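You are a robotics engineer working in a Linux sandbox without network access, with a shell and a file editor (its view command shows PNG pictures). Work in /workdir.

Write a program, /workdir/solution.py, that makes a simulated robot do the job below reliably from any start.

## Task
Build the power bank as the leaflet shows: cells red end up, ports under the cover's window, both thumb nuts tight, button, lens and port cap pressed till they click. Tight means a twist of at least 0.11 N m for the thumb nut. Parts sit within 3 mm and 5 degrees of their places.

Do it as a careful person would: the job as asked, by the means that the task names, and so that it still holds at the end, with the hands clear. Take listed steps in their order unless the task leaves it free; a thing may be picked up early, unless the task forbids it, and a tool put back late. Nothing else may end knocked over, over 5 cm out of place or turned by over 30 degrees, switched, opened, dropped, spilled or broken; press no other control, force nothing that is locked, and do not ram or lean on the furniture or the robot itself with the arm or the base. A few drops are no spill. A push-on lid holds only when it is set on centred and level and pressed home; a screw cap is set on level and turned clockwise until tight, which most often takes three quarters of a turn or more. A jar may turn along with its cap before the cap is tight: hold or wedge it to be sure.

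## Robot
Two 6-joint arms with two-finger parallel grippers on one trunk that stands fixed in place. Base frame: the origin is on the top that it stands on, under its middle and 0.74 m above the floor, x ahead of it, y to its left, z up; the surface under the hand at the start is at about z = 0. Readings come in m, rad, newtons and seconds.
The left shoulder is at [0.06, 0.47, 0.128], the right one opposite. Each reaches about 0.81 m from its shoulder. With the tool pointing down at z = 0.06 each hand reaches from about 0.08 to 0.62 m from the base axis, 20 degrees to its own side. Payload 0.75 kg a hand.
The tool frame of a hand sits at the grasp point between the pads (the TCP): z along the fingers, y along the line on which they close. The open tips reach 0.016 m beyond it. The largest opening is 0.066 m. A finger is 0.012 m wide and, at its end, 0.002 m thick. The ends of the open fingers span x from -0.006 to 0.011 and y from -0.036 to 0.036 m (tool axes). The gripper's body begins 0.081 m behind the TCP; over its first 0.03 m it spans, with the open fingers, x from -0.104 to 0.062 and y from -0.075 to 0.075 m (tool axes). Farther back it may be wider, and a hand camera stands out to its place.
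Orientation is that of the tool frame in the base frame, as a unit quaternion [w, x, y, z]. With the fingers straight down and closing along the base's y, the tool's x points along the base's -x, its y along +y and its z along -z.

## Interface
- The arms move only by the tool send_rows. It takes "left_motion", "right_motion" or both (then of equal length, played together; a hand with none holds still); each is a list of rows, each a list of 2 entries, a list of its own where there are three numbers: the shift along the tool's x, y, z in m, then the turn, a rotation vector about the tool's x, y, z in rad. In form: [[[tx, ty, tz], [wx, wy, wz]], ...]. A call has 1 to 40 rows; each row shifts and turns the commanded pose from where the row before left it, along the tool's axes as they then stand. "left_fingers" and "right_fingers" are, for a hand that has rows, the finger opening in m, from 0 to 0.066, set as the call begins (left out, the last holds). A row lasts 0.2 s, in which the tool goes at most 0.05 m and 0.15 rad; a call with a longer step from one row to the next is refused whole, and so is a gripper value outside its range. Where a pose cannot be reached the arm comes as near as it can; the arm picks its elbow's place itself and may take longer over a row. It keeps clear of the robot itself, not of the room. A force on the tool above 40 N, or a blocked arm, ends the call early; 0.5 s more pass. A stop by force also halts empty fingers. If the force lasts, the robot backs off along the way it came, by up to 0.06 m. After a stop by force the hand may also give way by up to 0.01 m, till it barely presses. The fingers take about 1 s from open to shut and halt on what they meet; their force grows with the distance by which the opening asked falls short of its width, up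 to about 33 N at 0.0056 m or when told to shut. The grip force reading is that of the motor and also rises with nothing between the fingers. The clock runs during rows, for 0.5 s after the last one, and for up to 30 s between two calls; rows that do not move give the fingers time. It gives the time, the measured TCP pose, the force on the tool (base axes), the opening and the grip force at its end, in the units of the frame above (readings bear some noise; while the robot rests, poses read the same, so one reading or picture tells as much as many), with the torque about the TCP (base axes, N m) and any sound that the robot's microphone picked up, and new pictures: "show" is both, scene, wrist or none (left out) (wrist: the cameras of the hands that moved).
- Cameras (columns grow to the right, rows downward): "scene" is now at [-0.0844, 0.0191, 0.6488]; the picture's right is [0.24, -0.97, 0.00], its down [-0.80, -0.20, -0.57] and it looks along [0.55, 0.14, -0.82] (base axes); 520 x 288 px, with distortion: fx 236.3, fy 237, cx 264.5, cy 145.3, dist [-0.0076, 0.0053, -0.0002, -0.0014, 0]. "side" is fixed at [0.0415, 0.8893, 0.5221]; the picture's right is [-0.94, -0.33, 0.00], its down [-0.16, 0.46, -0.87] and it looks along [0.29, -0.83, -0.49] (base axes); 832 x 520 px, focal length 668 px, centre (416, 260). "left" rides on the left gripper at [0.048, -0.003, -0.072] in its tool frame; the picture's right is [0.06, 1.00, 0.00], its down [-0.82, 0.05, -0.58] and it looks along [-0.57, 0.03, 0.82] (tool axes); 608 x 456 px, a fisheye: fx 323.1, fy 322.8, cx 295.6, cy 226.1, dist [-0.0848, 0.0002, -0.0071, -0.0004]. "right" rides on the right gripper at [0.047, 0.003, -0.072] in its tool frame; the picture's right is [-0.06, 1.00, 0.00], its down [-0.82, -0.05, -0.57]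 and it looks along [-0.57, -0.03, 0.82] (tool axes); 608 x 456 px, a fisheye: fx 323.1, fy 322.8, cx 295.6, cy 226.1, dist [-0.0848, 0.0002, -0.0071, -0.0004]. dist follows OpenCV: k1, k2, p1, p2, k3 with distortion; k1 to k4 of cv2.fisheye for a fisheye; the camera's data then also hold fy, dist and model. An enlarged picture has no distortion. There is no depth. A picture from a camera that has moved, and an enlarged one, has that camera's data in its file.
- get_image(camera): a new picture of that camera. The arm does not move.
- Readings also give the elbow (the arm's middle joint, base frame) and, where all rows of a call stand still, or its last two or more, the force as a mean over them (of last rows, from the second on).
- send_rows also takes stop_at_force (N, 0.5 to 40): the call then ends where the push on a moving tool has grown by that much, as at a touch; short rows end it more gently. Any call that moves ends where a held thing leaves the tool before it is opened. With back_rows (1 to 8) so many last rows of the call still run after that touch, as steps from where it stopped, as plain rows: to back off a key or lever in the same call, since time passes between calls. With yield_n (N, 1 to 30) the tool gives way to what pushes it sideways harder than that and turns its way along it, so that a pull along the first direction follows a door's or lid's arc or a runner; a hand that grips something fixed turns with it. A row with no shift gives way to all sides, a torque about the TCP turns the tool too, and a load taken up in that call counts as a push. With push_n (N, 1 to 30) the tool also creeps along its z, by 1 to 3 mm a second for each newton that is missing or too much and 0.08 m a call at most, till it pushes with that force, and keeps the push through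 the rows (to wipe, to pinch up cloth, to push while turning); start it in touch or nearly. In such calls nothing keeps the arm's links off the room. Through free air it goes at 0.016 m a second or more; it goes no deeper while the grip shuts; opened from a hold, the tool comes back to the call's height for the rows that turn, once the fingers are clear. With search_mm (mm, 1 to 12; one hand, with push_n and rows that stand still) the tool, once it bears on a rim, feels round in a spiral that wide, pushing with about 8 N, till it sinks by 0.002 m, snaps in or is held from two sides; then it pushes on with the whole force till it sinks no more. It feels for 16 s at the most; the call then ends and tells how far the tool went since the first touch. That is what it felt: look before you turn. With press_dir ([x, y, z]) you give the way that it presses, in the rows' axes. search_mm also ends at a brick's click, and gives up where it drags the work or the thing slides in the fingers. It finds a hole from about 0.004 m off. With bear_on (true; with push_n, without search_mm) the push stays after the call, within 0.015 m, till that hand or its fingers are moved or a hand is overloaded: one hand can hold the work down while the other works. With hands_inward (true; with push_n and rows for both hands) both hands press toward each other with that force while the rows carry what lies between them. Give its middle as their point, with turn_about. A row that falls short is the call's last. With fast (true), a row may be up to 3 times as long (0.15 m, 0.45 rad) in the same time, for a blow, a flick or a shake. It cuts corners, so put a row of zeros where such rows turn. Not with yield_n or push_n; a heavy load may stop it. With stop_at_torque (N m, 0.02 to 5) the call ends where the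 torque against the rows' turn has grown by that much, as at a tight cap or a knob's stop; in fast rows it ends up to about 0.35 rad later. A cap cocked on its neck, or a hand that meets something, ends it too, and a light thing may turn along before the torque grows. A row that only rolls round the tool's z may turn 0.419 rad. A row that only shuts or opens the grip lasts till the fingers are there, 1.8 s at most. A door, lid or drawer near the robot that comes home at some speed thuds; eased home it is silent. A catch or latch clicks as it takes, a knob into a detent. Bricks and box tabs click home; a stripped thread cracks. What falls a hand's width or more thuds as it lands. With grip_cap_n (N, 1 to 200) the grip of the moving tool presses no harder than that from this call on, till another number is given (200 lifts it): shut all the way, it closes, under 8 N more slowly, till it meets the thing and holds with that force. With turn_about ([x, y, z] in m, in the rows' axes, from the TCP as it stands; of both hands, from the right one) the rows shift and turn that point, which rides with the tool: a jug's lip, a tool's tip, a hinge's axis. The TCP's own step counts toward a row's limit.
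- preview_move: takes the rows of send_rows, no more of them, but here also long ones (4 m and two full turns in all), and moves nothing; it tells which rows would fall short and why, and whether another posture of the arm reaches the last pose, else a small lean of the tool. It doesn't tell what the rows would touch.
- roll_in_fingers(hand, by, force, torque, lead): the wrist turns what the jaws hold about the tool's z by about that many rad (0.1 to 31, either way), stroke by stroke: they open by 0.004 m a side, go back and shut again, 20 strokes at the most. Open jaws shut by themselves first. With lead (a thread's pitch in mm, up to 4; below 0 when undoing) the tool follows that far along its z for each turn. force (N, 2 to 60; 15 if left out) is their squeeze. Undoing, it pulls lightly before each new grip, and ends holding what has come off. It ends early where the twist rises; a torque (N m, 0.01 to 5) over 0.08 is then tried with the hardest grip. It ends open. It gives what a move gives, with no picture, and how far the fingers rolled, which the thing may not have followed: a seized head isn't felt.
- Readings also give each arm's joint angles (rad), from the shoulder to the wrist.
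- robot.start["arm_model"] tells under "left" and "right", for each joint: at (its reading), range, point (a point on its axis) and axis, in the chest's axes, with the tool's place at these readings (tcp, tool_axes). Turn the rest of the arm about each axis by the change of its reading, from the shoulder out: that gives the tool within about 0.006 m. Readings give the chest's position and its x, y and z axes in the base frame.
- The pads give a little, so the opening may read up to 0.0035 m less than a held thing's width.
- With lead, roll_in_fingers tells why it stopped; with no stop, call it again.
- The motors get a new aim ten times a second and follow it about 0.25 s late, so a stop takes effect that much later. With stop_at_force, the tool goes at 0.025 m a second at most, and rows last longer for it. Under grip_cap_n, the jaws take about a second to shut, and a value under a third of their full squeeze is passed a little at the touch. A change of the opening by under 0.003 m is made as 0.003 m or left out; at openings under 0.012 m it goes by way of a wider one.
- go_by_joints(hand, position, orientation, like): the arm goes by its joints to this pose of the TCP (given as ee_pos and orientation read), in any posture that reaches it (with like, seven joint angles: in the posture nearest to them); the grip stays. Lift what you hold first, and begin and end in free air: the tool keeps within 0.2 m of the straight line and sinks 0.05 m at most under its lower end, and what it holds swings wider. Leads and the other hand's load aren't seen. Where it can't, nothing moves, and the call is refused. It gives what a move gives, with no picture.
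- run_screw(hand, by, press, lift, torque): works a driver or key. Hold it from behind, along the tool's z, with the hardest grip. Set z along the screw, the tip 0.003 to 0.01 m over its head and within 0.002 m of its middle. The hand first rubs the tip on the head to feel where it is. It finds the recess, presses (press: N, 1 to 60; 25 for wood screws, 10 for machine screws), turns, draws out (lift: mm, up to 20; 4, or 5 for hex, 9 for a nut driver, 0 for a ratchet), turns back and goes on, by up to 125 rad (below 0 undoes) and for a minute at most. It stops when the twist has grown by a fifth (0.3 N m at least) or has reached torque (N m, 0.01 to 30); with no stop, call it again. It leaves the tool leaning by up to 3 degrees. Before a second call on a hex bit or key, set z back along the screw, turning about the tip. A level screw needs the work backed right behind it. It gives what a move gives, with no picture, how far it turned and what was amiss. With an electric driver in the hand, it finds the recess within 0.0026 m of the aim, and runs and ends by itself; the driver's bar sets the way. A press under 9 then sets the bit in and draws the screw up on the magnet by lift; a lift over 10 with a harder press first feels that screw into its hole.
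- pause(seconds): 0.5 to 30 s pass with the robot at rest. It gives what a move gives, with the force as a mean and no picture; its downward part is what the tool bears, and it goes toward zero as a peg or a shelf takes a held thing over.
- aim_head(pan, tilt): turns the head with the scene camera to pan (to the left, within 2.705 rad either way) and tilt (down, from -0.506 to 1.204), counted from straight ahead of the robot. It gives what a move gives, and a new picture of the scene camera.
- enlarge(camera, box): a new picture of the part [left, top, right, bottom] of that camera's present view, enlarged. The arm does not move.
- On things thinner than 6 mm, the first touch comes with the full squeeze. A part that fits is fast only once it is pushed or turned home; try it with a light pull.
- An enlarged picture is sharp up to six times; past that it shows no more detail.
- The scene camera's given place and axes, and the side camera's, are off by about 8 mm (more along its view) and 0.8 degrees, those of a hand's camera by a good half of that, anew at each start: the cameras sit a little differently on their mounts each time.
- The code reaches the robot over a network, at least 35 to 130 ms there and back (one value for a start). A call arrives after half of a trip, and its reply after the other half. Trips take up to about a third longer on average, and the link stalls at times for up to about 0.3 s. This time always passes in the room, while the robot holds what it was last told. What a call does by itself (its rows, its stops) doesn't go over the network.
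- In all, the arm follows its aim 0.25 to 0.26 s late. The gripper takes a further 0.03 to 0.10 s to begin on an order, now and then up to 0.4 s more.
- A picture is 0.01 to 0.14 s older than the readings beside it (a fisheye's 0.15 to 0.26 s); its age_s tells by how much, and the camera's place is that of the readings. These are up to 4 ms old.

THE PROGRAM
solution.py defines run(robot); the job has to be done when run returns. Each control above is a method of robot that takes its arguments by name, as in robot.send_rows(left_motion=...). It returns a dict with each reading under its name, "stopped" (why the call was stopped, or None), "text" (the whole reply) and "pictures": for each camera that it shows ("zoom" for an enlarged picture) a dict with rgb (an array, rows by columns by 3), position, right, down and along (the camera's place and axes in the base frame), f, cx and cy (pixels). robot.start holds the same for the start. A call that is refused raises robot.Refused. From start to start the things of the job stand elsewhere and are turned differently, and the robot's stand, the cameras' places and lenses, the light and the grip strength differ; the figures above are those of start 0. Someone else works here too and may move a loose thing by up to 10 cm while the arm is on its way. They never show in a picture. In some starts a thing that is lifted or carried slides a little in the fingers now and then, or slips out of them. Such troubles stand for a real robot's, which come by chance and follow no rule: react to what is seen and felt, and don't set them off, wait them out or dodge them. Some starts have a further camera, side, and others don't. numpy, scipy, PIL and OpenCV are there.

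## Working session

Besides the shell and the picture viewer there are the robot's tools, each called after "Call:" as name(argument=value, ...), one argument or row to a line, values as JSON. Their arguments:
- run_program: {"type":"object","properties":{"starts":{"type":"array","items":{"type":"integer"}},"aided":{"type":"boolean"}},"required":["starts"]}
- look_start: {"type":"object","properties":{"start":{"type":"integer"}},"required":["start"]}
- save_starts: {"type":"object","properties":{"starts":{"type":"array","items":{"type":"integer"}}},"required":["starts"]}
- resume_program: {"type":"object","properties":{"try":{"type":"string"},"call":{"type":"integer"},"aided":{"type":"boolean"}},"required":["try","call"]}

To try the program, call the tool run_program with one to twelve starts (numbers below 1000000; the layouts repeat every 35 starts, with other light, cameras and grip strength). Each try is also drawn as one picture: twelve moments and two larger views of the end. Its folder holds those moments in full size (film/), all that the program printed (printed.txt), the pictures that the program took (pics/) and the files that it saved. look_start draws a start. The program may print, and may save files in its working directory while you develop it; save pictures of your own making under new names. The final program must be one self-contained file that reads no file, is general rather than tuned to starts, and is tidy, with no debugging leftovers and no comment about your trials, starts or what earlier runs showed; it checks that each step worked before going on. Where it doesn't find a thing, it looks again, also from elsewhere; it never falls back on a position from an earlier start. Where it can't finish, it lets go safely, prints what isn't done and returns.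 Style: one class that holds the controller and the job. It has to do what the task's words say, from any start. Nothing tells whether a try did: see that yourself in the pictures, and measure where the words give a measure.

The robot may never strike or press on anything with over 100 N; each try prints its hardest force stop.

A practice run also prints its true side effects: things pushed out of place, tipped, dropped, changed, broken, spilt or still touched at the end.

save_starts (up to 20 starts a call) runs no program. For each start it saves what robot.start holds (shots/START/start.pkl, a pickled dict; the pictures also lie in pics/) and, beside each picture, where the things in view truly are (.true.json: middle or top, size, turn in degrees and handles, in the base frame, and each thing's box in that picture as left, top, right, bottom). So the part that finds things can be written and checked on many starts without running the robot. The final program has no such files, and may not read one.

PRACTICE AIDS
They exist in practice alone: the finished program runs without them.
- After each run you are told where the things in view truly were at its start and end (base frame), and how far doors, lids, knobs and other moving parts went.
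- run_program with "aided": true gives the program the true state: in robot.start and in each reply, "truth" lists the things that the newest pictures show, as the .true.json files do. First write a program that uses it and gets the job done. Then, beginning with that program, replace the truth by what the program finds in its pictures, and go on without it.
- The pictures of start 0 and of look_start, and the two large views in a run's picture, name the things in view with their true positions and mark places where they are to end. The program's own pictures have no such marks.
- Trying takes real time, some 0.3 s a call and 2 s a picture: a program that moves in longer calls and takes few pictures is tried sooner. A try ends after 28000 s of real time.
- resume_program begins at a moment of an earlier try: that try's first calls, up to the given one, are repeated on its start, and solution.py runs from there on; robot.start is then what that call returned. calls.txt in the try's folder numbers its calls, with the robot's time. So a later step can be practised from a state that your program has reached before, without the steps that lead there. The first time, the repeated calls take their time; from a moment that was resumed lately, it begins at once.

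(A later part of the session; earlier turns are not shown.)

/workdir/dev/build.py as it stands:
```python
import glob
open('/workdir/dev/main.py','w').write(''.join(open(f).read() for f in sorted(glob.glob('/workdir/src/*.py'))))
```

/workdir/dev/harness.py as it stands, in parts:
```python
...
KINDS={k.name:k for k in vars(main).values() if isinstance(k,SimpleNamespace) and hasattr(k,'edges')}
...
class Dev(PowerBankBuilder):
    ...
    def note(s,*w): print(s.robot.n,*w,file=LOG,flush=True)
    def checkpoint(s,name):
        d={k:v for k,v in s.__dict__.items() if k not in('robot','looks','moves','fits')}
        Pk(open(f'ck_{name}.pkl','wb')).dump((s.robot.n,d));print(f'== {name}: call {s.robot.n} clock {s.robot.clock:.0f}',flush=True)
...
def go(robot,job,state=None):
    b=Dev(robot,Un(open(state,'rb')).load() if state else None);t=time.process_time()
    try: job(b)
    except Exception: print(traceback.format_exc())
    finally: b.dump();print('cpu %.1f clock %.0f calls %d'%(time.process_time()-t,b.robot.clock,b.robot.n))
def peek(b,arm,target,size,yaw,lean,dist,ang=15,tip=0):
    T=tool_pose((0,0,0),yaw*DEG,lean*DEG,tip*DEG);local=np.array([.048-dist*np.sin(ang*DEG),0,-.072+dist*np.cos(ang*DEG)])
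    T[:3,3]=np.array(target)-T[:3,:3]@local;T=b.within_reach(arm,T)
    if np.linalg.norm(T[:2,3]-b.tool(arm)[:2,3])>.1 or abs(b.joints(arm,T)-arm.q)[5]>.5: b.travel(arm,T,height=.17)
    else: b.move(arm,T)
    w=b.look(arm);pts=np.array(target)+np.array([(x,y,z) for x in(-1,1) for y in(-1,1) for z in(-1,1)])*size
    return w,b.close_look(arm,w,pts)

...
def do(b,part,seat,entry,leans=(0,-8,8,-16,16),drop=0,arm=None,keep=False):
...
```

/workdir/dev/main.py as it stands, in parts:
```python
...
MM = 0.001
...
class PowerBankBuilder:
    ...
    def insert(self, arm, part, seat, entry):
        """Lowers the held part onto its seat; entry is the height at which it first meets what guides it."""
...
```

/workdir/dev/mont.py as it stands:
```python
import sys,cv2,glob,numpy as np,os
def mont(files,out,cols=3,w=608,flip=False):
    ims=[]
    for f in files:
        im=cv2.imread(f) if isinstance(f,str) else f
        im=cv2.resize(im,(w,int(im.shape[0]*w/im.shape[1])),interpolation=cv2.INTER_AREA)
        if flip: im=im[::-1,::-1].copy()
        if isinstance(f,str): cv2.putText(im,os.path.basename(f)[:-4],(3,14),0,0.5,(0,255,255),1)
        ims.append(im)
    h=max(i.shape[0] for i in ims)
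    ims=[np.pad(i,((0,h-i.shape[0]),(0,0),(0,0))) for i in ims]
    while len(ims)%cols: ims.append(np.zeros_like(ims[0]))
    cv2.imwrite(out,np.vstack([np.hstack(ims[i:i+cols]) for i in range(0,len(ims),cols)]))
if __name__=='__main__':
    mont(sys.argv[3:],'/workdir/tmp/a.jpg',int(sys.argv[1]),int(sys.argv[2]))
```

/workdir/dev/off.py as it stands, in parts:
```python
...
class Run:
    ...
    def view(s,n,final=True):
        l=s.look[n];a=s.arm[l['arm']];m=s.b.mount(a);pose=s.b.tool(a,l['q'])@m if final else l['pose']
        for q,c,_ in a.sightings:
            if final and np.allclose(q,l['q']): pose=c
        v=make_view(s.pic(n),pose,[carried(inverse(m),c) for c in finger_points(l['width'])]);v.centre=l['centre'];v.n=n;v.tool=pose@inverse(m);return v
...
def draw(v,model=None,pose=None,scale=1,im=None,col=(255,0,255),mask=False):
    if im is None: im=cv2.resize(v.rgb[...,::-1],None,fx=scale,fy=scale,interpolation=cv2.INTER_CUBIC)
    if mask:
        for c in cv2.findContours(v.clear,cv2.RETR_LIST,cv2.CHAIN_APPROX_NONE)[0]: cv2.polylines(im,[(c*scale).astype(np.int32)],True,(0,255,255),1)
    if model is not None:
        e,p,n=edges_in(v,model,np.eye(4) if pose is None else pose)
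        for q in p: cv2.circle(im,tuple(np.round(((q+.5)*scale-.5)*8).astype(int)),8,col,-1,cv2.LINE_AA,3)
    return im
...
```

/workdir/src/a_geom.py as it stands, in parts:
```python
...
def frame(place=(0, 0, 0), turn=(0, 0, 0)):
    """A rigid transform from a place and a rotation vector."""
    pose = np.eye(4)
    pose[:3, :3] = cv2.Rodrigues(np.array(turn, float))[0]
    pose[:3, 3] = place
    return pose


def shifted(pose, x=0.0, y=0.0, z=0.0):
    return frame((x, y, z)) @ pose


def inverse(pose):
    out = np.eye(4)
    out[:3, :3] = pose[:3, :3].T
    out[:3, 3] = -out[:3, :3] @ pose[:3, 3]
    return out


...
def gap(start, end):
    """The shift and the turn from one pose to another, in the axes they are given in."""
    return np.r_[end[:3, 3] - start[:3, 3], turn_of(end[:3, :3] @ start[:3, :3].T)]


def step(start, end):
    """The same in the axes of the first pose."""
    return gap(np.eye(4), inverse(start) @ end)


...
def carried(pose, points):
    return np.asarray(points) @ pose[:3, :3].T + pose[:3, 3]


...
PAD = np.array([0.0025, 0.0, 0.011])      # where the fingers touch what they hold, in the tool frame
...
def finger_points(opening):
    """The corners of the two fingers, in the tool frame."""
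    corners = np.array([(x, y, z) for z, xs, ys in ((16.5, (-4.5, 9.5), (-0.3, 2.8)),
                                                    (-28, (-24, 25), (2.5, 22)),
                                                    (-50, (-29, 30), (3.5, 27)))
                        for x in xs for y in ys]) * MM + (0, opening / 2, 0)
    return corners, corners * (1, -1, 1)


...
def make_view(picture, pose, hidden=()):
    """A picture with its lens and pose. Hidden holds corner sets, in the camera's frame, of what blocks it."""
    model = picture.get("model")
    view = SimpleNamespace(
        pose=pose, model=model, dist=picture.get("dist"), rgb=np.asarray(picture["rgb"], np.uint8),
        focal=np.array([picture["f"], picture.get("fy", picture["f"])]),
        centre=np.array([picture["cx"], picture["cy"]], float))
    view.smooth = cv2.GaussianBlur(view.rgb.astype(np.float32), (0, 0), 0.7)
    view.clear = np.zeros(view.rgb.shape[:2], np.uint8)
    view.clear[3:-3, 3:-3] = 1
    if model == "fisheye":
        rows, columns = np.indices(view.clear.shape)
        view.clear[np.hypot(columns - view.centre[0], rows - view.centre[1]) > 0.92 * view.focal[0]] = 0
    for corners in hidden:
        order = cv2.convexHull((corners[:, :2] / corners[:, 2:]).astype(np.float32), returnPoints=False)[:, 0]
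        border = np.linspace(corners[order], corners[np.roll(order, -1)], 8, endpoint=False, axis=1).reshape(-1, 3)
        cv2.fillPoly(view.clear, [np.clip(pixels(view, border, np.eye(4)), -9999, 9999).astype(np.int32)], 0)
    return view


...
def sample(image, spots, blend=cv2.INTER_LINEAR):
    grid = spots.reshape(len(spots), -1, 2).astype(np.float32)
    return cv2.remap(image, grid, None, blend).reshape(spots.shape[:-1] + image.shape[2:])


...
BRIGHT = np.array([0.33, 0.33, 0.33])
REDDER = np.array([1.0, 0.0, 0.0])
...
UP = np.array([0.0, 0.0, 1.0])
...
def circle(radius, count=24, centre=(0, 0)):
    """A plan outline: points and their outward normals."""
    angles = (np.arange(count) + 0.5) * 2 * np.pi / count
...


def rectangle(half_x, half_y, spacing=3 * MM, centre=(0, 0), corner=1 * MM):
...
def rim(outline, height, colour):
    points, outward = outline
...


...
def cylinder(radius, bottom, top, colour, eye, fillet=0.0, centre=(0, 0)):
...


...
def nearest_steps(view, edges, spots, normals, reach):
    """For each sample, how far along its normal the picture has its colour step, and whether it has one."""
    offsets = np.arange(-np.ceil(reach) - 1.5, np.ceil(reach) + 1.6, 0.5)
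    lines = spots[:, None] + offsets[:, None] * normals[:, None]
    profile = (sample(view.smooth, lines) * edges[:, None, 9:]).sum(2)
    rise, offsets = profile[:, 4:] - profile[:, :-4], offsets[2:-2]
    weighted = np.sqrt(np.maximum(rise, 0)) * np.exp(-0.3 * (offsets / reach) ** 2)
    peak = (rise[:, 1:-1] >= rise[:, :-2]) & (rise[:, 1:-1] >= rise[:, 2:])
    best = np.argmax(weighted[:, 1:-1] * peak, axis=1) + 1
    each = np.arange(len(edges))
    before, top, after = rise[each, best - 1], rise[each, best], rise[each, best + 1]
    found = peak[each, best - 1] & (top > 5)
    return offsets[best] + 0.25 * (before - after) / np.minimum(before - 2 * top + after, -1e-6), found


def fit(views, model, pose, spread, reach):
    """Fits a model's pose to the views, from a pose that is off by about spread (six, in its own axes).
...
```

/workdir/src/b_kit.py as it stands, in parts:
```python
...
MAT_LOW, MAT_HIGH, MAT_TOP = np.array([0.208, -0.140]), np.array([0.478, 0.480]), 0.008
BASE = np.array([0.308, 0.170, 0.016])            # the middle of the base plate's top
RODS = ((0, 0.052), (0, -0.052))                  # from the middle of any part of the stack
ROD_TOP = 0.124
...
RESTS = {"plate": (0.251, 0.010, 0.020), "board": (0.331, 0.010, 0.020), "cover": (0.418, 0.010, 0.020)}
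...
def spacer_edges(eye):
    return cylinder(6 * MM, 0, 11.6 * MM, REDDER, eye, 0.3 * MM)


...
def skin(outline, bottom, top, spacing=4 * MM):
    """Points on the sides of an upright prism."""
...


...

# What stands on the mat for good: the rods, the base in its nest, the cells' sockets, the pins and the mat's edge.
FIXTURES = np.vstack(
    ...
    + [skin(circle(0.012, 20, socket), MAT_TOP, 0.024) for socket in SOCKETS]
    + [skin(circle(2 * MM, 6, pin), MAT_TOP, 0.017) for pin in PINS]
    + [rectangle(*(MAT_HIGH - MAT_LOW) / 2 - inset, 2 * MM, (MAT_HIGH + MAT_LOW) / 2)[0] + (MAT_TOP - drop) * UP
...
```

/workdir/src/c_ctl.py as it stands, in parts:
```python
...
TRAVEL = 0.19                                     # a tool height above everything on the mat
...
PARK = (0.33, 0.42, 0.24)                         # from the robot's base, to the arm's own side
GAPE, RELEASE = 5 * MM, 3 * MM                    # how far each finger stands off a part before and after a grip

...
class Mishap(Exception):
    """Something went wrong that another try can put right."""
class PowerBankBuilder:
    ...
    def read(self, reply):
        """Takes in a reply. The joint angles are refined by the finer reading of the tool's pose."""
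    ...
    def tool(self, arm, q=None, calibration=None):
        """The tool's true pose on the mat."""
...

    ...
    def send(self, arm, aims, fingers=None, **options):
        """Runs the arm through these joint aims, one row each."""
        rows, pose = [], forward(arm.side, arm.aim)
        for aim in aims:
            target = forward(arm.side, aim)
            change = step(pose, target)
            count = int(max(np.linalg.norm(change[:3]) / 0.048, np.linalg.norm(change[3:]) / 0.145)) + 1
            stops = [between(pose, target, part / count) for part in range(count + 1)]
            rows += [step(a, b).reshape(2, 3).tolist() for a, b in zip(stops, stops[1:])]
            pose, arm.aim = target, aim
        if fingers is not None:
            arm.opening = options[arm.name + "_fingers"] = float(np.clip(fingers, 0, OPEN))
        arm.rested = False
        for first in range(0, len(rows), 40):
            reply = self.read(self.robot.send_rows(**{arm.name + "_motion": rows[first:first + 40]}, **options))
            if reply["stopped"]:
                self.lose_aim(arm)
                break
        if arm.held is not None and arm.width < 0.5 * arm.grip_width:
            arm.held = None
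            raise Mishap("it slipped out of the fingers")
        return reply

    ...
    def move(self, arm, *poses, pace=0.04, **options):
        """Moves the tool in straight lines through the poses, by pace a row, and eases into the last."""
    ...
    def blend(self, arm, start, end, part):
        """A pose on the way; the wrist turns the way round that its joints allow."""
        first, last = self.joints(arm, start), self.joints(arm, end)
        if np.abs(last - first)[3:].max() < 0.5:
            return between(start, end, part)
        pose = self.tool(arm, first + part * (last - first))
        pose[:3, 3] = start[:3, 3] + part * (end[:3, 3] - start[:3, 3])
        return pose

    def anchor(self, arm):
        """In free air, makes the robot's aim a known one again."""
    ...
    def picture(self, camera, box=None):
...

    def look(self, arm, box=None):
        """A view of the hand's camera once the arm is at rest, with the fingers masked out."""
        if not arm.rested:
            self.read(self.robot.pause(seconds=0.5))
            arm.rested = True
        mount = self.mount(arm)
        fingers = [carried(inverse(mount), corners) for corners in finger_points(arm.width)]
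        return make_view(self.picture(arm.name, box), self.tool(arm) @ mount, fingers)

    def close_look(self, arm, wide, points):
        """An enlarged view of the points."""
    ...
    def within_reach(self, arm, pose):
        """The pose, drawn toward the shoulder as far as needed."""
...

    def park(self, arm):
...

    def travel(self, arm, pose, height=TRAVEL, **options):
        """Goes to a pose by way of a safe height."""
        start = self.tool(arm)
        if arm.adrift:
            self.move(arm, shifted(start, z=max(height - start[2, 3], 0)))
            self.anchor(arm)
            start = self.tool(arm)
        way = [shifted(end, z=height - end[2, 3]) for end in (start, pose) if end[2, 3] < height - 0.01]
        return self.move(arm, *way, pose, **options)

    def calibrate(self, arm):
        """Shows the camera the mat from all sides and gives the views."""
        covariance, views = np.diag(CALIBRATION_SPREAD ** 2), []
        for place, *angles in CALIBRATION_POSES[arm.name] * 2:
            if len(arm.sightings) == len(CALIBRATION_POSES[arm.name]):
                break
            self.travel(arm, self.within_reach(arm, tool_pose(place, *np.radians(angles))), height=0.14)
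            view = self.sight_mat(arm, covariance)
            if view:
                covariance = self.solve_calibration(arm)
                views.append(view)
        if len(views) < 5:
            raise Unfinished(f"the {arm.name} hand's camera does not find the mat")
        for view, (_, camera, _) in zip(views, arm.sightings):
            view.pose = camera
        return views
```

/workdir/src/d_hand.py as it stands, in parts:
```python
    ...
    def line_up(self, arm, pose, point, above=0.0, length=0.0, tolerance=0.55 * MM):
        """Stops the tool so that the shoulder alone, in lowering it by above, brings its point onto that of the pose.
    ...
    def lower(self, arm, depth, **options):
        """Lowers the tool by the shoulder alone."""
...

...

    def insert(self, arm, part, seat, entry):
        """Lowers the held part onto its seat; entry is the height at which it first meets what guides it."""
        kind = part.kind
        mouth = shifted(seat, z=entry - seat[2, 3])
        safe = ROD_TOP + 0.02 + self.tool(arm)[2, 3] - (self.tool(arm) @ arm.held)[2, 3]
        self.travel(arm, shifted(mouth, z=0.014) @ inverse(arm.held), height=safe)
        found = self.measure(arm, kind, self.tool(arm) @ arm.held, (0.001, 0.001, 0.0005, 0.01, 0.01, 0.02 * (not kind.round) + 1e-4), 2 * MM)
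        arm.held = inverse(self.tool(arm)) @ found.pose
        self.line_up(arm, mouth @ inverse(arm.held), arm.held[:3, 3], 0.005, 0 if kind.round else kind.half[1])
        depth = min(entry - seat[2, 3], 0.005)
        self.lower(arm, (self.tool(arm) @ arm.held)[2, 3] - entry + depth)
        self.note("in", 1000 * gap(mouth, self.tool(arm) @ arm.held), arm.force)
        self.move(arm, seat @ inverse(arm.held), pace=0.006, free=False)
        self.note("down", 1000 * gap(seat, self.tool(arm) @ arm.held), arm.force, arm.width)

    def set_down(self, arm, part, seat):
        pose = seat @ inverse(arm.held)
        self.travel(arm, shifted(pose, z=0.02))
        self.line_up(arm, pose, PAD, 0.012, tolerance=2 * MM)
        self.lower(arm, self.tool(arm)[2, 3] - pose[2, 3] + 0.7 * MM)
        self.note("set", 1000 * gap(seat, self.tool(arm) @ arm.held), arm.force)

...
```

View /workdir/tmp/a.jpg

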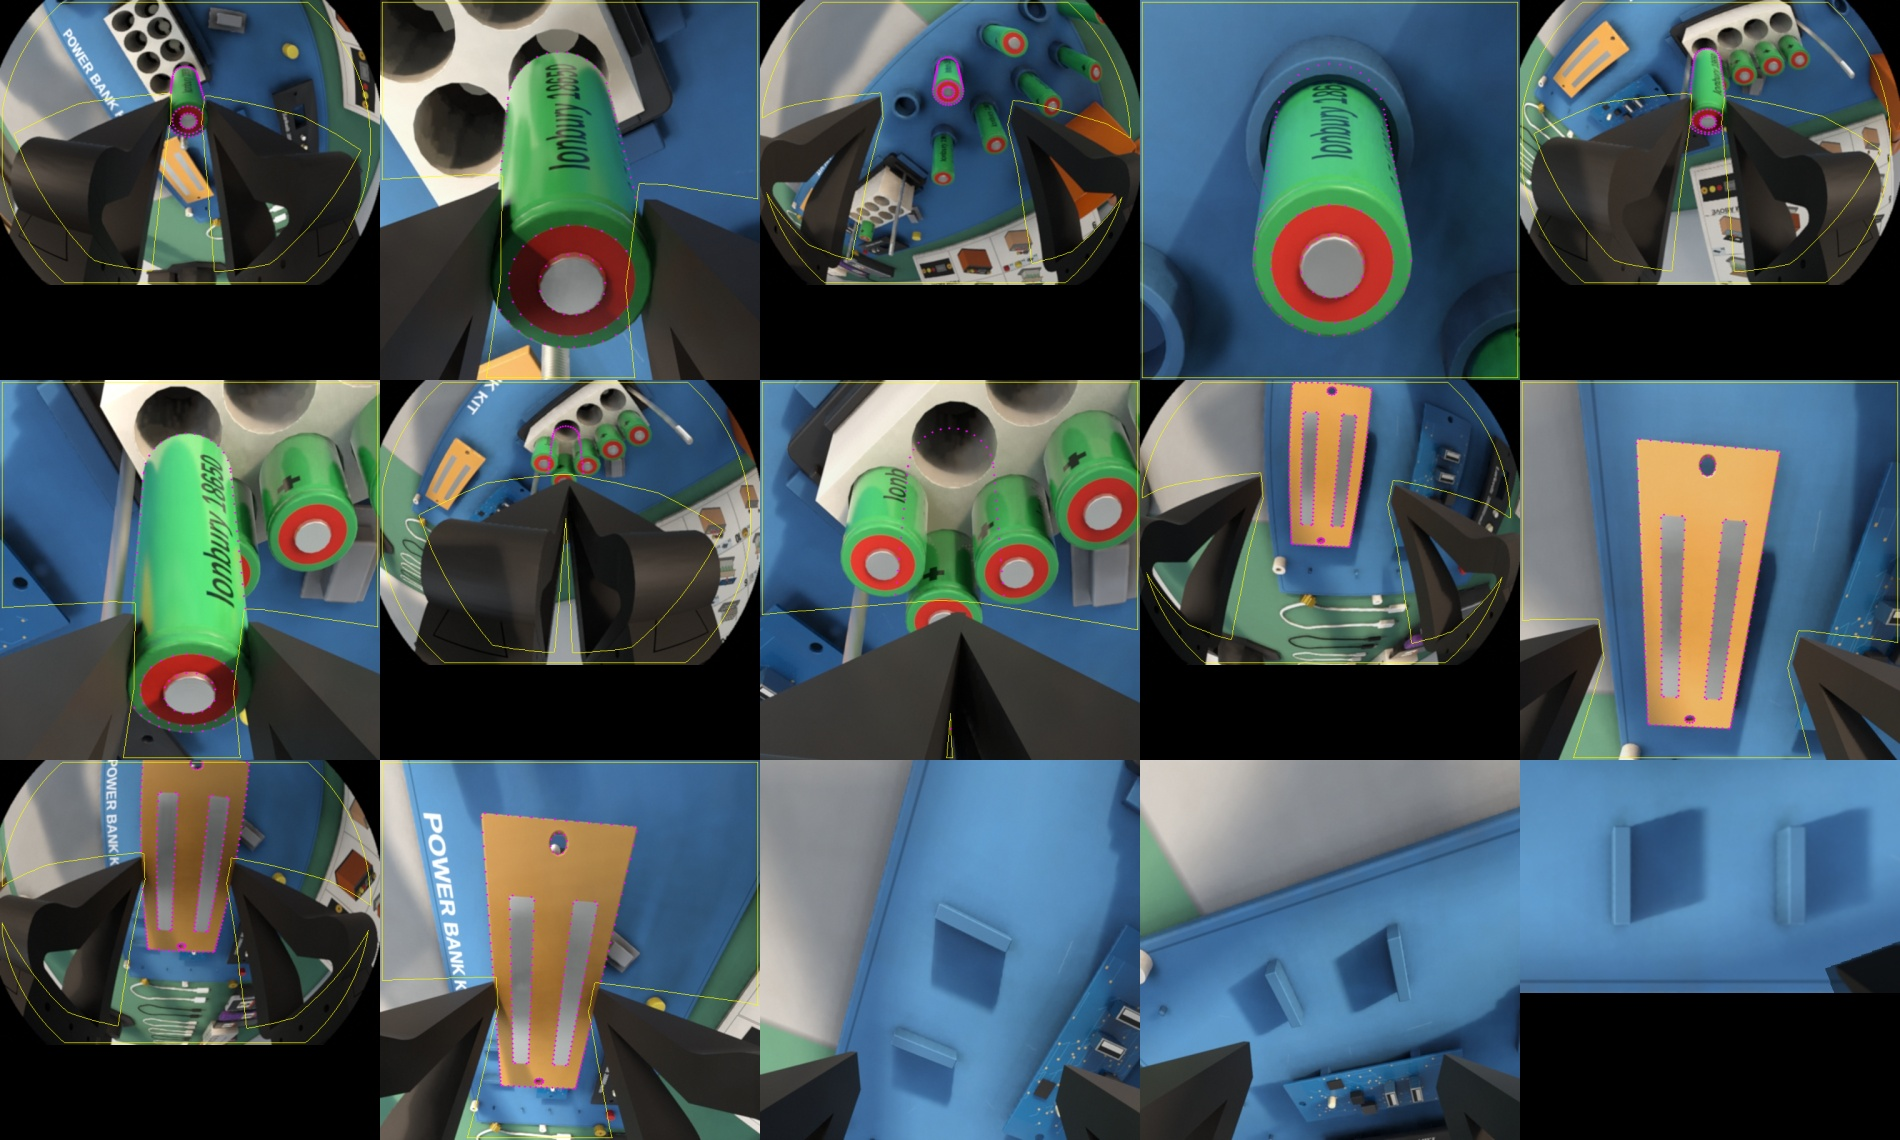

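```bash
cd /workdir; cat > dev/lg.sh <<'E'
#!/bin/bash
grep -v nudge /workdir/runs/$1/log.txt | cut -c1-${2:-150} | awk '/ line /{l=$0;next}{if(l)print l;l="";print}'
E
chmod +x dev/lg.sh; dev/lg.sh 016_start0 | grep -v -e PLAN -e shut -e down| sed 's/  */ /g'
```

```text
63 [[ 0.99 -0.92 1.37 -0.96 0.59 2.14]
 [ 1.01 1.06 1.33 1.69 1.83 1.76]] [[-0.75 0.58 0.69 -0.21 -1.55 -0.2 ]
 [ 1.69 0.63 3.58 3.14 2.16 0.87]]
67 measure cage [ 0.16 0.01 0.21 2.36 -0.64 3.91] 0.99 0.99
71 line 2 [-0.44 0.71 0.05] 1.3
72 at grip [ 1.2 -1.4 0.14 3.07 -0.63 -8.67]
78 measure cage [-0.27 0.58 -6.91 5.47 8.34 4.48] 0.97 0.94
81 line 2 [-0.03 -0.28 0.24] -0.7
82 in [-0.06 0.17 -4.05 5.45 -6.69 4.4 ] [-1.7 2. 3.8]
89 measure cell [ 0.31 0.03 0.23 -0.55 -3.09 0. ] 0.84 0.48
92 line 1 [-0.13 0.11 0.01] 1.2
93 at grip [-0.48 -0.04 -1.15 3.86 -7.82 -0.07]
99 measure cell [-0.14 -0.36 0.06 -6.93 7. 0.02] 0.86 0.68
102 line 2 [0.6 0.08 0.01] 0.8
103 in [-0.16 1.4 -4.43 14.62 1.31 2.69] [ 0.1 -0.1 3.9]
110 measure cell [ 0.57 -0.12 0.34 0.42 -3.97 0. ] 0.81 0.44
112 line 0 [-0.85 0.15 0.01] 1.6
113 at grip [-0.36 -1.12 0.43 1.63 -6.63 5.1 ]
119 measure cell [ 0.02 0.02 -1.15 -4.35 -3.76 -0. ] 0.87 0.69
122 line 2 [ 0.28 -0.25 0.01] -0.7
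123 in [-0.35 1.43 -6.57 16.39 7.6 0.34] [-4.4 3.7 -0.1]
130 measure cell [ 0.08 -0. 0.32 0.33 -0.13 0. ] 0.75 0.42
132 line 0 [-0.36 -0.32 -0.01] 1.3
133 at grip [-0.86 0.29 0.42 0.27 -2.76 1.13]
 [136] stopped: stopped in row 5 (left hand): the held thing left the tool; the commanded pose is now the measured one
136 MISHAP it slipped out of the fingers
142 measure cell [-0.06 -0.06 0.34 -0.25 3.01 0. ] 0.8 0.46
145 line 1 [ 0.69 0.46 -0.03] -0.3
146 at grip [ 0.43 1.71 0.6 -5.8 6.07 5.34]
152 measure cell [ -1.41 -0.72 -0.58 -13.54 22.54 0.01] 0.84 0.71
153 line 0 [-0.03 -0.34 0.01] -0.6
154 in [-0.1 0.79 -7.07 11.83 6.53 0.95] [-6.5 6.9 -0.9]
161 measure cell [ 0.25 -0.21 0.38 -0.01 -0.08 -0. ] 0.92 0.65
165 line 2 [ 0.84 -0.35 -0. ] -0.7
166 at grip [ 0.01 0.28 1.21 2.51 16.22 1.1 ]
172 measure cell [-0.52 0.58 -0.97 7.64 10.67 -0.01] 0.79 0.67
173 line 0 [ 0.05 -0.48 -0.02] -0.5
174 in [-0.26 0.14 -6.31 8.93 6.96 -4.28] [-2.9 4.3 1.7]
181 measure cell [ 0.27 0.31 0.53 0.64 -0.4 0. ] 0.77 0.39
183 line 0 [-0.52 -0.27 -0. ] 2.6
184 at grip [-0.81 0.09 -0.18 0.13 -3.19 -3.53]
190 measure cell [ -0.34 0.12 -0.15 -10.32 8.68 0. ] 0.77 0.68
197 line 6 [-0.27 -1.59 0.02] -0.3
198 in [-0.19 0.47 -6.43 14.46 4.55 1.83] [-6.2 8. -2.9]
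205 measure cell [-0.08 0.52 0.57 1.12 -0.37 0. ] 0.76 0.41
208 line 1 [ 0.25 0.22 -0.07] 0.9
209 at grip [-1.08 1.71 0.14 -8.36 -4.86 12.21]
215 measure cell [ -0.5 0.17 -0.39 -14.74 12.46 0.02] 0.77 0.54
217 line 1 [-0.13 0.53 0.04] -0.4
218 in [-0.55 -0.54 -5.09 5.15 5.31 8.01] [-2.6 4.6 1.3]
225 measure cell [ 0.28 -0.1 0.37 0.77 -2.73 0. ] 0.74 0.47
229 line 2 [-0. 0.58 0.01] 0.4
230 at grip [ -1.16 0.86 0.31 -14.4 0.67 4.49]
236 measure cell [-0.53 0.14 -0.68 -5.06 10.27 -0.01] 0.8 0.62
238 line 1 [ 0.42 -0.1 0.03] -0.5
239 in [-0.75 1.36 -4.8 17.08 6.72 4.94] [-4.9 6. -0.4]
246 measure cell [-0.44 0.25 0.53 3.36 2.59 0. ] 1.0 0.64
248 line 0 [0.3 0.03 0.01] -1.3
249 at grip [-0.48 0.4 -0.5 -1.8 -8.48 5.79]
255 measure cell [-0.48 -0.34 -0.38 -1.82 10.93 0.02] 0.82 0.59
256 line 0 [-0.36 0.07 0.01] -0.3
257 in [-0.92 0.19 -5.72 14.63 5.67 5.23] [-5.6 7.1 -0.7]
264 measure plate [ 0.36 0.03 -0.68 -0.68 -0.01 0.47] 0.97 0.97
266 line 0 [0.62 0.43 0.01] 2.5
267 at grip [-0.73 0.46 0.28 -1.91 -1.15 -1.37]
273 measure plate [ 0.63 1.1 0.26 -0.91 -1.08 -3.17] 0.98 0.97
276 line 2 [-0.14 -0.15 0.17] 1.2
277 in [-0.08 0.01 -5.38 15.15 20.99 6.54] [-5.3 6.4 -0.7]
```

```bash
cd /workdir; python3 - <<'E'
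p='src/b_kit.py';s=open(p).read()
s=s.replace('''    + [skin(circle(2 * MM, 6, pin)''','''    + [skin(rectangle(0.013, 0.003, centre=(x, y + end)), MAT_TOP, z) for x, y, z in RESTS.values() for end in (-0.034, 0.034)]
    + [skin(circle(2 * MM, 6, pin)''')
s=s.replace("the cells' sockets, the pins and the mat's edge.","the sockets, rests and pins, and the mat's edge.")
open(p,'w').write(s)
E
python3 dev/build.py
cat > solution.py <<'E'
import sys; sys.path.insert(0,'/workdir/dev')
from harness import *
def job(b):
    L,R=b.left,b.right
    b.park(L)
    do(b,b.parts[13],frame((.251,.01,.008)),0,arm=R)
    b.park(R)
    do(b,b.parts[13],frame(BASE+(*RODS[0],.069)),ROD_TOP)
    do(b,b.parts[14],frame(BASE+(*RODS[1],.069)),ROD_TOP)
    b.checkpoint('spacers')
    do(b,b.parts[10],frame(BASE+(0,0,.0806)),ROD_TOP)
    b.checkpoint('board')
    do(b,b.parts[12],frame(BASE),.0985)
    b.checkpoint('case')
    do(b,b.parts[11],frame(BASE+(0,0,.092)),ROD_TOP,drop=.003,leans=(0,8,-8,16,-16,24))
    b.checkpoint('cover')
    peek(b,L,(.308,.17,.112),(.03,.06,.005),-90,0,.2)
    peek(b,L,(.308,.17,.08),(.03,.06,.04),-20,40,.22)
def run(robot): go(robot,job,'/workdir/runs/016_start0/ck_plate.pkl')
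E
```

```text
(no output)
```

Call:
resume_program(
  try="016_start0",
  call=280,
)

```text
start 0: the program ran to its end; ended at 464 s after 81 calls; force stops 0; side effects: none; picture: runs/017_start0/film.png
truly, at the start (base frame, m): cell cage middle [0.456, 0.183, 0.028], turned -122.0 degrees; cell middle [0.264, 0.478, 0.041], turned 172.0 degrees; cell middle [0.248, 0.39, 0.041], turned -90.0 degrees; cell middle [0.248, 0.34, 0.041], turned -90.0 degrees; cell middle [0.248, 0.29, 0.041], turned -90.0 degrees; cell middle [0.3, 0.44, 0.041], turned -90.0 degrees; cell middle [0.3, 0.39, 0.041], turned -90.0 degrees; cell middle [0.3, 0.34, 0.041], turned -90.0 degrees; cell middle [0.3, 0.29, 0.041], turned -90.0 degrees; contact plate middle [0.251, 0.01, 0.022], turned -90.0 degrees; spacer middle [0.325, -0.149, 0.006], turned -97.0 degrees; spacer middle [0.215, -0.084, 0.014], turned 175.0 degrees; charger board middle [0.331, 0.01, 0.026], turned -90.0 degrees; orange case middle [0.413, 0.405, 0.054], turned -90.0 degrees; top cover middle [0.418, 0.01, 0.026], turned -90.0 degrees; thumb nut middle [0.241, -0.15, 0.009], turned -64.0 degrees
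truly, at the end (base frame, m): cell cage middle [0.308, 0.17, 0.036], turned -90.0 degrees; cell middle [0.297, 0.202, 0.048], turned 52.0 degrees; cell middle [0.319, 0.181, 0.048], turned -148.0 degrees; cell middle [0.319, 0.159, 0.048], turned -134.0 degrees; cell middle [0.319, 0.139, 0.048], turned -166.0 degrees; cell middle [0.298, 0.181, 0.048], turned -124.0 degrees; cell middle [0.298, 0.159, 0.048], turned -124.0 degrees; cell middle [0.298, 0.138, 0.048], turned -108.0 degrees; cell middle [0.319, 0.202, 0.048], turned -124.0 degrees; contact plate middle [0.309, 0.17, 0.083], turned -90.0 degrees; spacer middle [0.307, 0.212, 0.091], turned 172.0 degrees; spacer middle [0.215, -0.084, 0.014], turned 175.0 degrees; charger board middle [0.331, 0.01, 0.026], turned -90.0 degrees; orange case middle [0.413, 0.405, 0.054], turned -90.0 degrees; top cover middle [0.418, 0.01, 0.026], turned -90.0 degrees; thumb nut middle [0.241, -0.15, 0.009], turned -64.0 degrees
MISHAP 333 the fingers did not close on it
MISHAP 347 the fingers did not close on it
MISHAP 361 the fingers did not close on it
Traceback (most recent call last):
  File "/workdir/dev/harness.py", line 49, in go
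    try: job(b)
         ~~~^^^
  File "solution.py", line 9, in job
    do(b,b.parts[14],frame(BASE+(*RODS[1],.069)),ROD_TOP)
    ~~^^^^^^^^^^^^^^^^^^^^^^^^^^^^^^^^^^^^^^^^^^^^^^^^^^^
  File "/workdir/dev/harness.py", line 73, in do
    raise Unfinished
main.Unfinished

cpu 1.3 clock 464 calls 361
```

```bash
cd /workdir; dev/lg.sh 017_start0 | sed 's/  */ /g'; cat > dev/fv.py <<'E'
from off import *
# fv.py RUN cols width [w] n...  : overlays of recorded fits
r=Run(sys.argv[1]);ims=[];F={f[0]:f for f in r.fits};ns=[int(a) for a in sys.argv[4:]] or sorted(F)
for n in ns:
    v=r.view(n,False);f=F.get(n) or F.get(n+1)
    im=draw(v,KINDS[f[1]].edges,f[2],mask=True) if f else draw(v);cv2.putText(im,str(n),(3,32),0,1.1,(0,255,255),2);ims.append(im)
mont(ims,'/workdir/tmp/a.jpg',int(sys.argv[2]),int(sys.argv[3]))
E
cd dev; python3 fv.py 017_start0 4 400
```

```text
281 PLAN spacer 1.1 0 180 165
285 measure spacer [-0.12 0.18 0.45 1.61 -0.04 0. ] 0.91 1.0
290 line 3 [-1.08 0.65 -0.02] -1.1
291 at grip [-1.98 0.18 -0.18 4.75 -9.9 2.93]
292 shut 0.0106 33.1 [-1.7 0.46 0.18 2.67 -8.16 3.23]
295 line 0 [-0.99 -0.74 0. ] -1.2
296 set [-0.54 1.55 0.64 9.58 -1.78 0.18] [-1.6 -7.1 5.6]
299 PLAN spacer 3.3 -8 15 0
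303 measure spacer [ 0.26 1.25 0.36 0.9 0.15 -0. ] 0.98 1.0
306 line 1 [-0.32 0.35 0.03] -1.7
307 at grip [ 0.05 -1.31 1.43 5.89 8.67 -8.16]
308 shut 0.0106 33.4 [ 0.49 -1.55 2.17 5.45 13.01 -4.84]
313 measure spacer [-0.27 1.18 0.01 1.54 -0.74 0. ] 0.44 0.26
315 line 1 [-0.18 -0.04 -0.01] -1.6
316 in [ 0.77 -1.7 -0.57 -9.24 -7.43 -2.97] [-4. 5.1 6.6]
317 down [ -0.96 -3.58 0.36 -11.78 -4.31 -6.5 ] [ 1.3 -5.9 10.7] 0.0099
319 PLAN spacer 2.8 8 -90 0
323 measure spacer [ 0.56 0.5 0.2 1.07 0.05 -0. ] 0.93 1.0
331 line 6 [ 5.06 -0.21 -0.01] 102.1
332 at grip [ -9.8 -0.49 -118.54 -84.81 40.91 10.87]
333 shut 0.0 25.7 [ -9.97 0.43 -119.3 -90.66 41.04 11.69]
333 MISHAP the fingers did not close on it
333 PLAN spacer 3.1 8 -90 0
337 measure spacer [ 0.16 0.01 0.14 0.91 -0.2 -0. ] 0.91 1.0
345 line 6 [ 7.63 -7.74 0.08] 66.1
346 at grip [ 1.93 22.9 -84.99 -195.95 65.97 5.76]
347 shut 0.0 24.2 [ 2.02 22.73 -83.26 -192.55 65. 4.93]
347 MISHAP the fingers did not close on it
347 PLAN spacer 3.2 8 -90 0
351 measure spacer [-0.5 -0.07 0.04 0.53 -0.16 0. ] 0.72 0.98
359 line 6 [ 8.03 -13.95 0.09] 101.7
360 at grip [ -1.42 39.02 -138.71 -311.5 95.55 24.39]
361 shut 0.0 22.7 [ -0.95 39. -135.23 -305.87 93.68 23.34]
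361 MISHAP the fingers did not close on it
```

View /workdir/tmp/a.jpg

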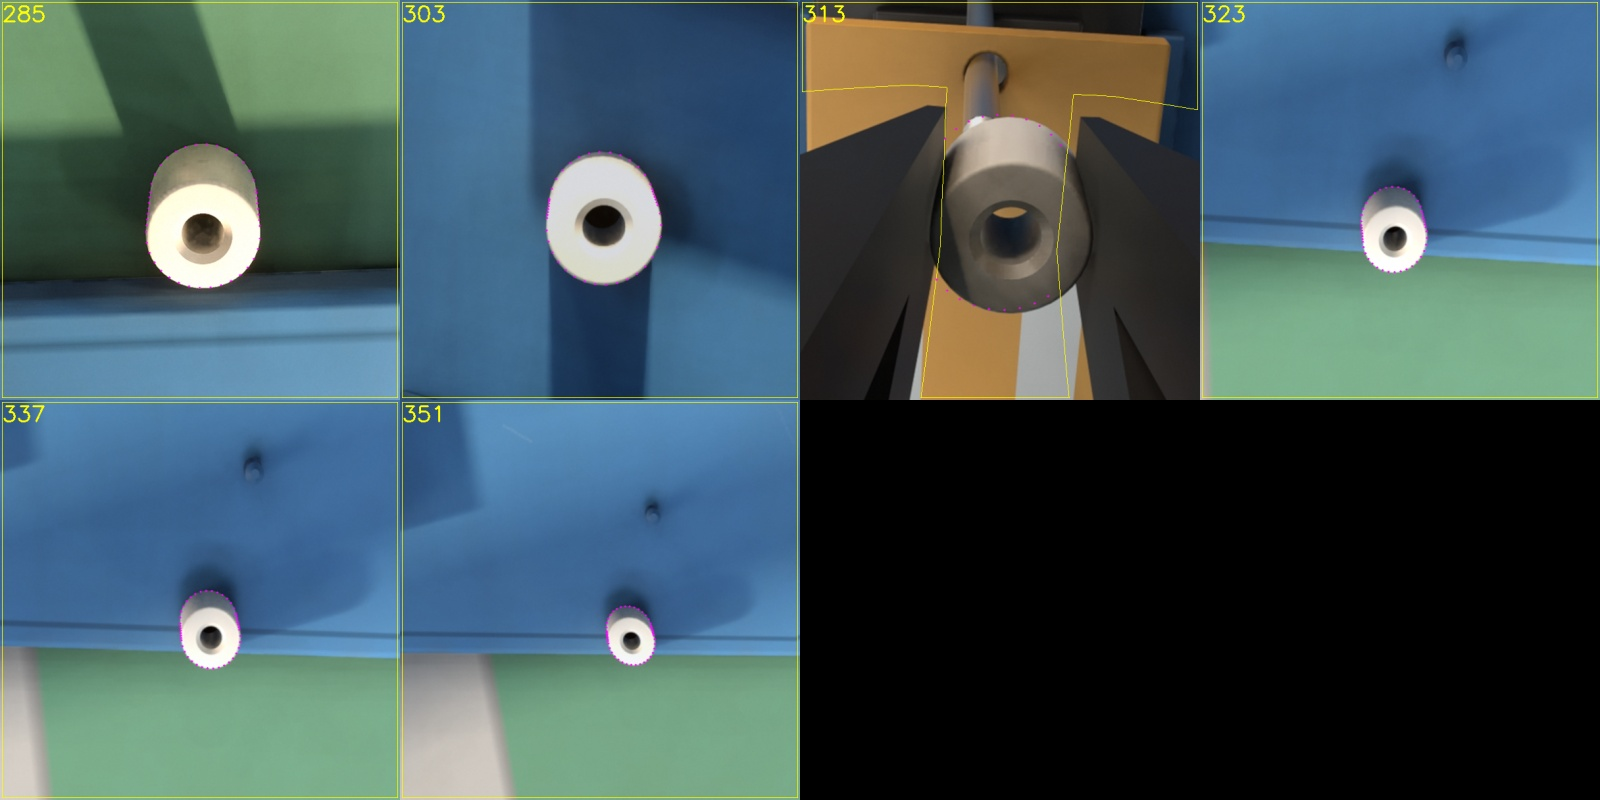

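```bash
cd /workdir/dev; python3 - <<'E'
from off import *
r=Run('017_start0')
for m in r.moves:
    if 318<m['n']<329: print(m['n'],len(m['aims']),'q',m['q'],'aim',m['aims'][-1],'aim-q',((m['aims'][-1]-m['q'])*1000).round(1))
for c in r.calls:
    if c[0] in (320,324,325,326): print(c[0],[l for l in c[3]['text'].split('\n') if not l.startswith(('left_','right_','chest','head pan'))])
E
```

```text
319 3 q [ 0.84  0.11  1.78 -0.07  1.38 -0.67] aim [ 0.84  0.06  1.77 -0.07  1.38 -0.67] aim-q [  2.9 -46.   -4.7  -0.5   2.1   1.2]
320 20 q [ 1.23  1.01  0.24  0.16  1.94 -1.83] aim [ 1.24  0.93  0.52  0.16  1.68 -1.86] aim-q [   5.4  -79.   281.1   -6.3 -254.3  -33.3]
324 4 q [ 1.23  1.01  0.24  0.16  1.96 -1.83] aim [ 1.24  0.98  0.59  0.15  1.62 -1.87] aim-q [   9.6  -31.8  347.2   -8.7 -337.9  -37.5]
325 4 q [ 1.23  1.    0.24  0.16  1.97 -1.83] aim [ 1.25  0.89  0.66  0.15  1.56 -1.87] aim-q [  12.6 -113.   419.5   -7.8 -413.5  -45.1]
326 3 q [ 1.23  1.01  0.22  0.16  1.96 -1.83] aim [ 1.25  0.89  0.66  0.15  1.16 -1.91] aim-q [  20.8 -115.8  441.2  -11.7 -802.9  -85.6]
327 3 q [ 1.23  1.    0.22  0.16  1.95 -1.83] aim [ 1.26  0.89  0.66  0.15  0.77 -1.95] aim-q [   28.9  -113.6   442.4   -13.6 -1180.6  -126.5]
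328 3 q [ 1.23  1.    0.21  0.16  1.94 -1.83] aim [ 1.27  0.89  0.66  0.14  0.39 -1.99] aim-q [   36.5  -114.1   448.3   -13.7 -1549.   -161.1]
320 ['clock: 412.6', 'left hand out of reach, approached as far as the arm can: row 17 (row 17: the arm is stretched; short by 0.011 m and 0.0 rad)', "left joints allow a turn about the tool's z of: [1.222, -4.887]"]
324 ['clock: 415.2', 'left hand out of reach, approached as far as the arm can: row 1 (row 1: the arm is stretched; short by 0.021 m and 0.0 rad)', "left joints allow a turn about the tool's z of: [1.222, -4.887]"]
325 ['clock: 415.9', 'left hand out of reach, approached as far as the arm can: row 1 (row 1: the arm is stretched; short by 0.025 m and 0.017 rad)', "left joints allow a turn about the tool's z of: [1.222, -4.887]"]
326 ['clock: 416.7', 'left hand out of reach, approached as far as the arm can: row 1 (row 1: the arm is stretched; short by 0.023 m and 0.087 rad)', "left joints allow a turn about the tool's z of: [1.222, -4.887]"]
```

```bash
cd /workdir; python3 - <<'E'
p='src/a_geom.py';s=open(p).read()
s=s.replace('''    profile = (sample(view.smooth, lines) * edges[:, None, 9:]).sum(2)
    rise, offsets = profile[:, 4:] - profile[:, :-4], offsets[2:-2]
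''','''    profile = sample(view.smooth, lines)
    change, offsets = profile[:, 4:] - profile[:, :-4], offsets[2:-2]
    rise = np.maximum((change * edges[:, None, 9:]).sum(2), view.any_step * np.linalg.norm(change, axis=2))
''')
s=s.replace("pose=pose, model=model, dist","pose=pose, any_step=0.0, model=model, dist")
s=s.replace("(16.5, (-4.5, 9.5), (-0.3, 2.8))","(16.5, (-4.5, 9.5), (0, 2.8))")
open(p,'w').write(s)
p='src/b_kit.py';s=open(p).read()
s=s.replace('''    return cylinder(6 * MM, 0, 11.6 * MM, REDDER, eye, 0.3 * MM)
''','''    edges, end = [cylinder(6 * MM, 0, 11.6 * MM, REDDER, eye, 0.3 * MM)], np.sign(eye[2])
    if abs(eye[2]) > 0.7 * np.hypot(*eye[:2]):
        edges.append(rim(circle(2.3 * MM, 16), (5.8 + 4.9 * end) * MM, -BRIGHT))
    return np.vstack(edges)
''')
open(p,'w').write(s)
p='src/c_ctl.py';s=open(p).read()
s=s.replace('''            if reply["stopped"]:
                self.lose_aim''','''            if reply["stopped"] or "out of reach" in reply["text"]:
                self.lose_aim''')
s=s.replace('''        fingers = [carried(inverse(mount), corners) for corners in finger_points(arm.width)]
        return make_view(self.picture(arm.name, box), self.tool(arm) @ mount, fingers)
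''','''        holding = arm.held is not None
        fingers = [carried(inverse(mount), corners) for corners in finger_points(arm.width + holding * 1.5 * MM)]
        view = make_view(self.picture(arm.name, box), self.tool(arm) @ mount, fingers)
        view.any_step = 0.5 * holding
        return view
''')
a=s.index("    def travel(");b=s.index("    def calibrate(")
s=s[:a]+'''    def column(self, arm, pose, height):
        """Poses that rise from a pose to a height, as straight up as the arm's reach allows."""
        rise = height - pose[2, 3]
        count = int(rise / 0.05) + 1 if rise > 0.01 else 0
        poses = [self.within_reach(arm, shifted(pose, z=rise * (index + 1) / count)) for index in range(count)]
        return poses[-1:] if count and np.allclose(poses[-1][:2, 3], pose[:2, 3]) else poses

    def travel(self, arm, pose, height=TRAVEL, **options):
        """Goes to a pose by way of a safe height."""
        if arm.adrift:
            self.move(arm, *self.column(arm, self.tool(arm), height) or [self.tool(arm)])
            self.anchor(arm)
        return self.move(arm, *self.column(arm, self.tool(arm), height), *self.column(arm, pose, height)[::-1], pose, **options)

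'''+s[b:]
s=s.replace('''        pose[:3, 3] = start[:3, 3] + part * (end[:3, 3] - start[:3, 3])
        return pose

    def anchor''','''        pose[:3, 3] = start[:3, 3] + part * (end[:3, 3] - start[:3, 3])
        return self.within_reach(arm, pose)

    def anchor''')
open(p,'w').write(s)
p='src/d_hand.py';s=open(p).read()
a=s.index("    def insert(");b=s.index("    def set_down(")
s=s[:a]+'''    def measure_held(self, arm, kind):
        """Measures how the part lies in the fingers, in which it may have slid."""
        pose = self.tool(arm) @ arm.held
        spread = (0.001, 0.001, 0.001, 0.015, 0.015, 0.02 * (not kind.round) + 1e-4)
        wide = self.look(arm)
        view = self.close_look(arm, wide, np.vstack([carried(shifted(pose, z=slide), kind.skin) for slide in (0, -0.008)]))
        found = fit([view], kind.edges, pose, spread, 1.5 * MM)
        for slide in ((0, 0, -3), (0, 0, -6), (0, 0, -9), (3, 0, -2), (-3, 0, -2), (0, 3, -2), (0, -3, -2), (0, 0, 3)):
            other = fit([view], kind.edges, shifted(pose, *np.multiply(slide, MM)), spread, 2 * MM)
            if other.share > found.share + 0.06:
                found = other
        self.note("held", kind.name, 1000 * step(pose, found.pose), round(found.share, 2), "pad", 1000 * (carried(inverse(self.tool(arm)) @ found.pose, kind.grip * UP) - PAD))
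        self.fits.append((self.robot.n, kind.name, found.pose, view.pose))
        arm.held = inverse(self.tool(arm)) @ found.pose

    def off_seat(self, arm, seat):
        """How far the held part is to the side of a seat, and how far above it."""
        off = gap(seat, self.tool(arm) @ arm.held)
        return np.hypot(*off[:2]), off[2]

    def insert(self, arm, part, seat, entry):
        """Lowers the held part onto its seat; entry is the height at which it first meets what guides it."""
        kind = part.kind
        mouth, depth = shifted(seat, z=entry - seat[2, 3]), min(entry - seat[2, 3], 0.007)
        safe = ROD_TOP + 0.025 + self.tool(arm)[2, 3] - (self.tool(arm) @ arm.held)[2, 3]
        self.travel(arm, shifted(mouth, z=0.02) @ inverse(arm.held), height=safe)
        for aside in SEEK:
            self.measure_held(arm, kind)
            self.line_up(arm, shifted(mouth, *aside) @ inverse(arm.held), arm.held[:3, 3], 0.005, kind.half[1] * (not kind.round))
            self.lower(arm, self.off_seat(arm, mouth)[1] + depth)
            self.note("in", 1000 * gap(mouth, self.tool(arm) @ arm.held), arm.force)
            side, height = self.off_seat(arm, mouth)
            if side < 3 * MM and height < -0.5 * depth:
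                self.move(arm, seat @ inverse(arm.held), pace=0.006, free=False)
                self.note("down", 1000 * gap(seat, self.tool(arm) @ arm.held), arm.force, arm.width)
                side, height = self.off_seat(arm, seat)
                if side < 3 * MM and height < 3 * MM:
                    return
            self.note("JAM")
            self.move(arm, shifted(self.tool(arm), z=0.01 - self.off_seat(arm, mouth)[1]), pace=0.008, free=False)
        raise Mishap("it does not go in")

'''+s[b:]
open(p,'w').write(s)
p='src/c_ctl.py';s=open(p).read()
s=s.replace("GAPE, RELEASE =","SEEK = np.array([(0, 0), (0, 0), (1, 0), (-1, 0), (0, 1), (0, -1)]) * 1.2 * MM      # offsets for a part that does not go in\nGAPE, RELEASE =")
open(p,'w').write(s)
E
python3 dev/build.py
```

```text
(no output)
```

Call:
resume_program(
  try="016_start0",
  call=280,
)

```text
start 0: the program ran to its end; ended at 521 s after 135 calls; force stops 0; side effects: none; picture: runs/018_start0/film.png
truly, at the start (base frame, m): cell cage middle [0.456, 0.183, 0.028], turned -122.0 degrees; cell middle [0.264, 0.478, 0.041], turned 172.0 degrees; cell middle [0.248, 0.39, 0.041], turned -90.0 degrees; cell middle [0.248, 0.34, 0.041], turned -90.0 degrees; cell middle [0.248, 0.29, 0.041], turned -90.0 degrees; cell middle [0.3, 0.44, 0.041], turned -90.0 degrees; cell middle [0.3, 0.39, 0.041], turned -90.0 degrees; cell middle [0.3, 0.34, 0.041], turned -90.0 degrees; cell middle [0.3, 0.29, 0.041], turned -90.0 degrees; contact plate middle [0.251, 0.01, 0.022], turned -90.0 degrees; spacer middle [0.325, -0.149, 0.006], turned -97.0 degrees; spacer middle [0.215, -0.084, 0.014], turned 175.0 degrees; charger board middle [0.331, 0.01, 0.026], turned -90.0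 degrees; orange case middle [0.413, 0.405, 0.054], turned -90.0 degrees; top cover middle [0.418, 0.01, 0.026], turned -90.0 degrees; thumb nut middle [0.241, -0.15, 0.009], turned -64.0 degrees
truly, at the end (base frame, m): cell cage middle [0.308, 0.17, 0.036], turned -89.0 degrees; cell middle [0.297, 0.201, 0.048], turned 53.0 degrees; cell middle [0.298, 0.181, 0.048], turned -124.0 degrees; cell middle [0.298, 0.159, 0.048], turned -124.0 degrees; cell middle [0.319, 0.201, 0.048], turned -123.0 degrees; contact plate middle [0.309, 0.17, 0.083], turned -89.0 degrees; spacer middle [0.309, 0.118, 0.091], turned -170.0 degrees; charger board middle [0.331, 0.01, 0.026], turned -90.0 degrees; orange case middle [0.413, 0.405, 0.054], turned -90.0 degrees; top cover middle [0.418, 0.01, 0.026], turned -90.0 degrees; thumb nut middle [0.241, -0.15, 0.009], turned -64.0 degrees; thumb nut middle [0.423, -0.135, 0.015], turned -153.0 degrees; button cap middle [0.431, -0.092, 0.014], turned -90.0 degrees; torch lens middle [0.431, 0.108, 0.014], turned -90.0 degrees; port cap middle [0.376, 0.161, 0.016], turned 149.0 degrees; white charging lead middle [0.267, -0.21, 0.002]
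MISHAP 387 it does not go in
MISHAP 401 it slipped out of the fingers
MISHAP 415 the fingers did not close on it
Traceback (most recent call last):
  File "/workdir/dev/harness.py", line 49, in go
    try: job(b)
         ~~~^^^
  File "solution.py", line 9, in job
    do(b,b.parts[14],frame(BASE+(*RODS[1],.069)),ROD_TOP)
    ~~^^^^^^^^^^^^^^^^^^^^^^^^^^^^^^^^^^^^^^^^^^^^^^^^^^^
  File "/workdir/dev/harness.py", line 73, in do
    raise Unfinished
main.Unfinished

cpu 2.3 clock 521 calls 415
```

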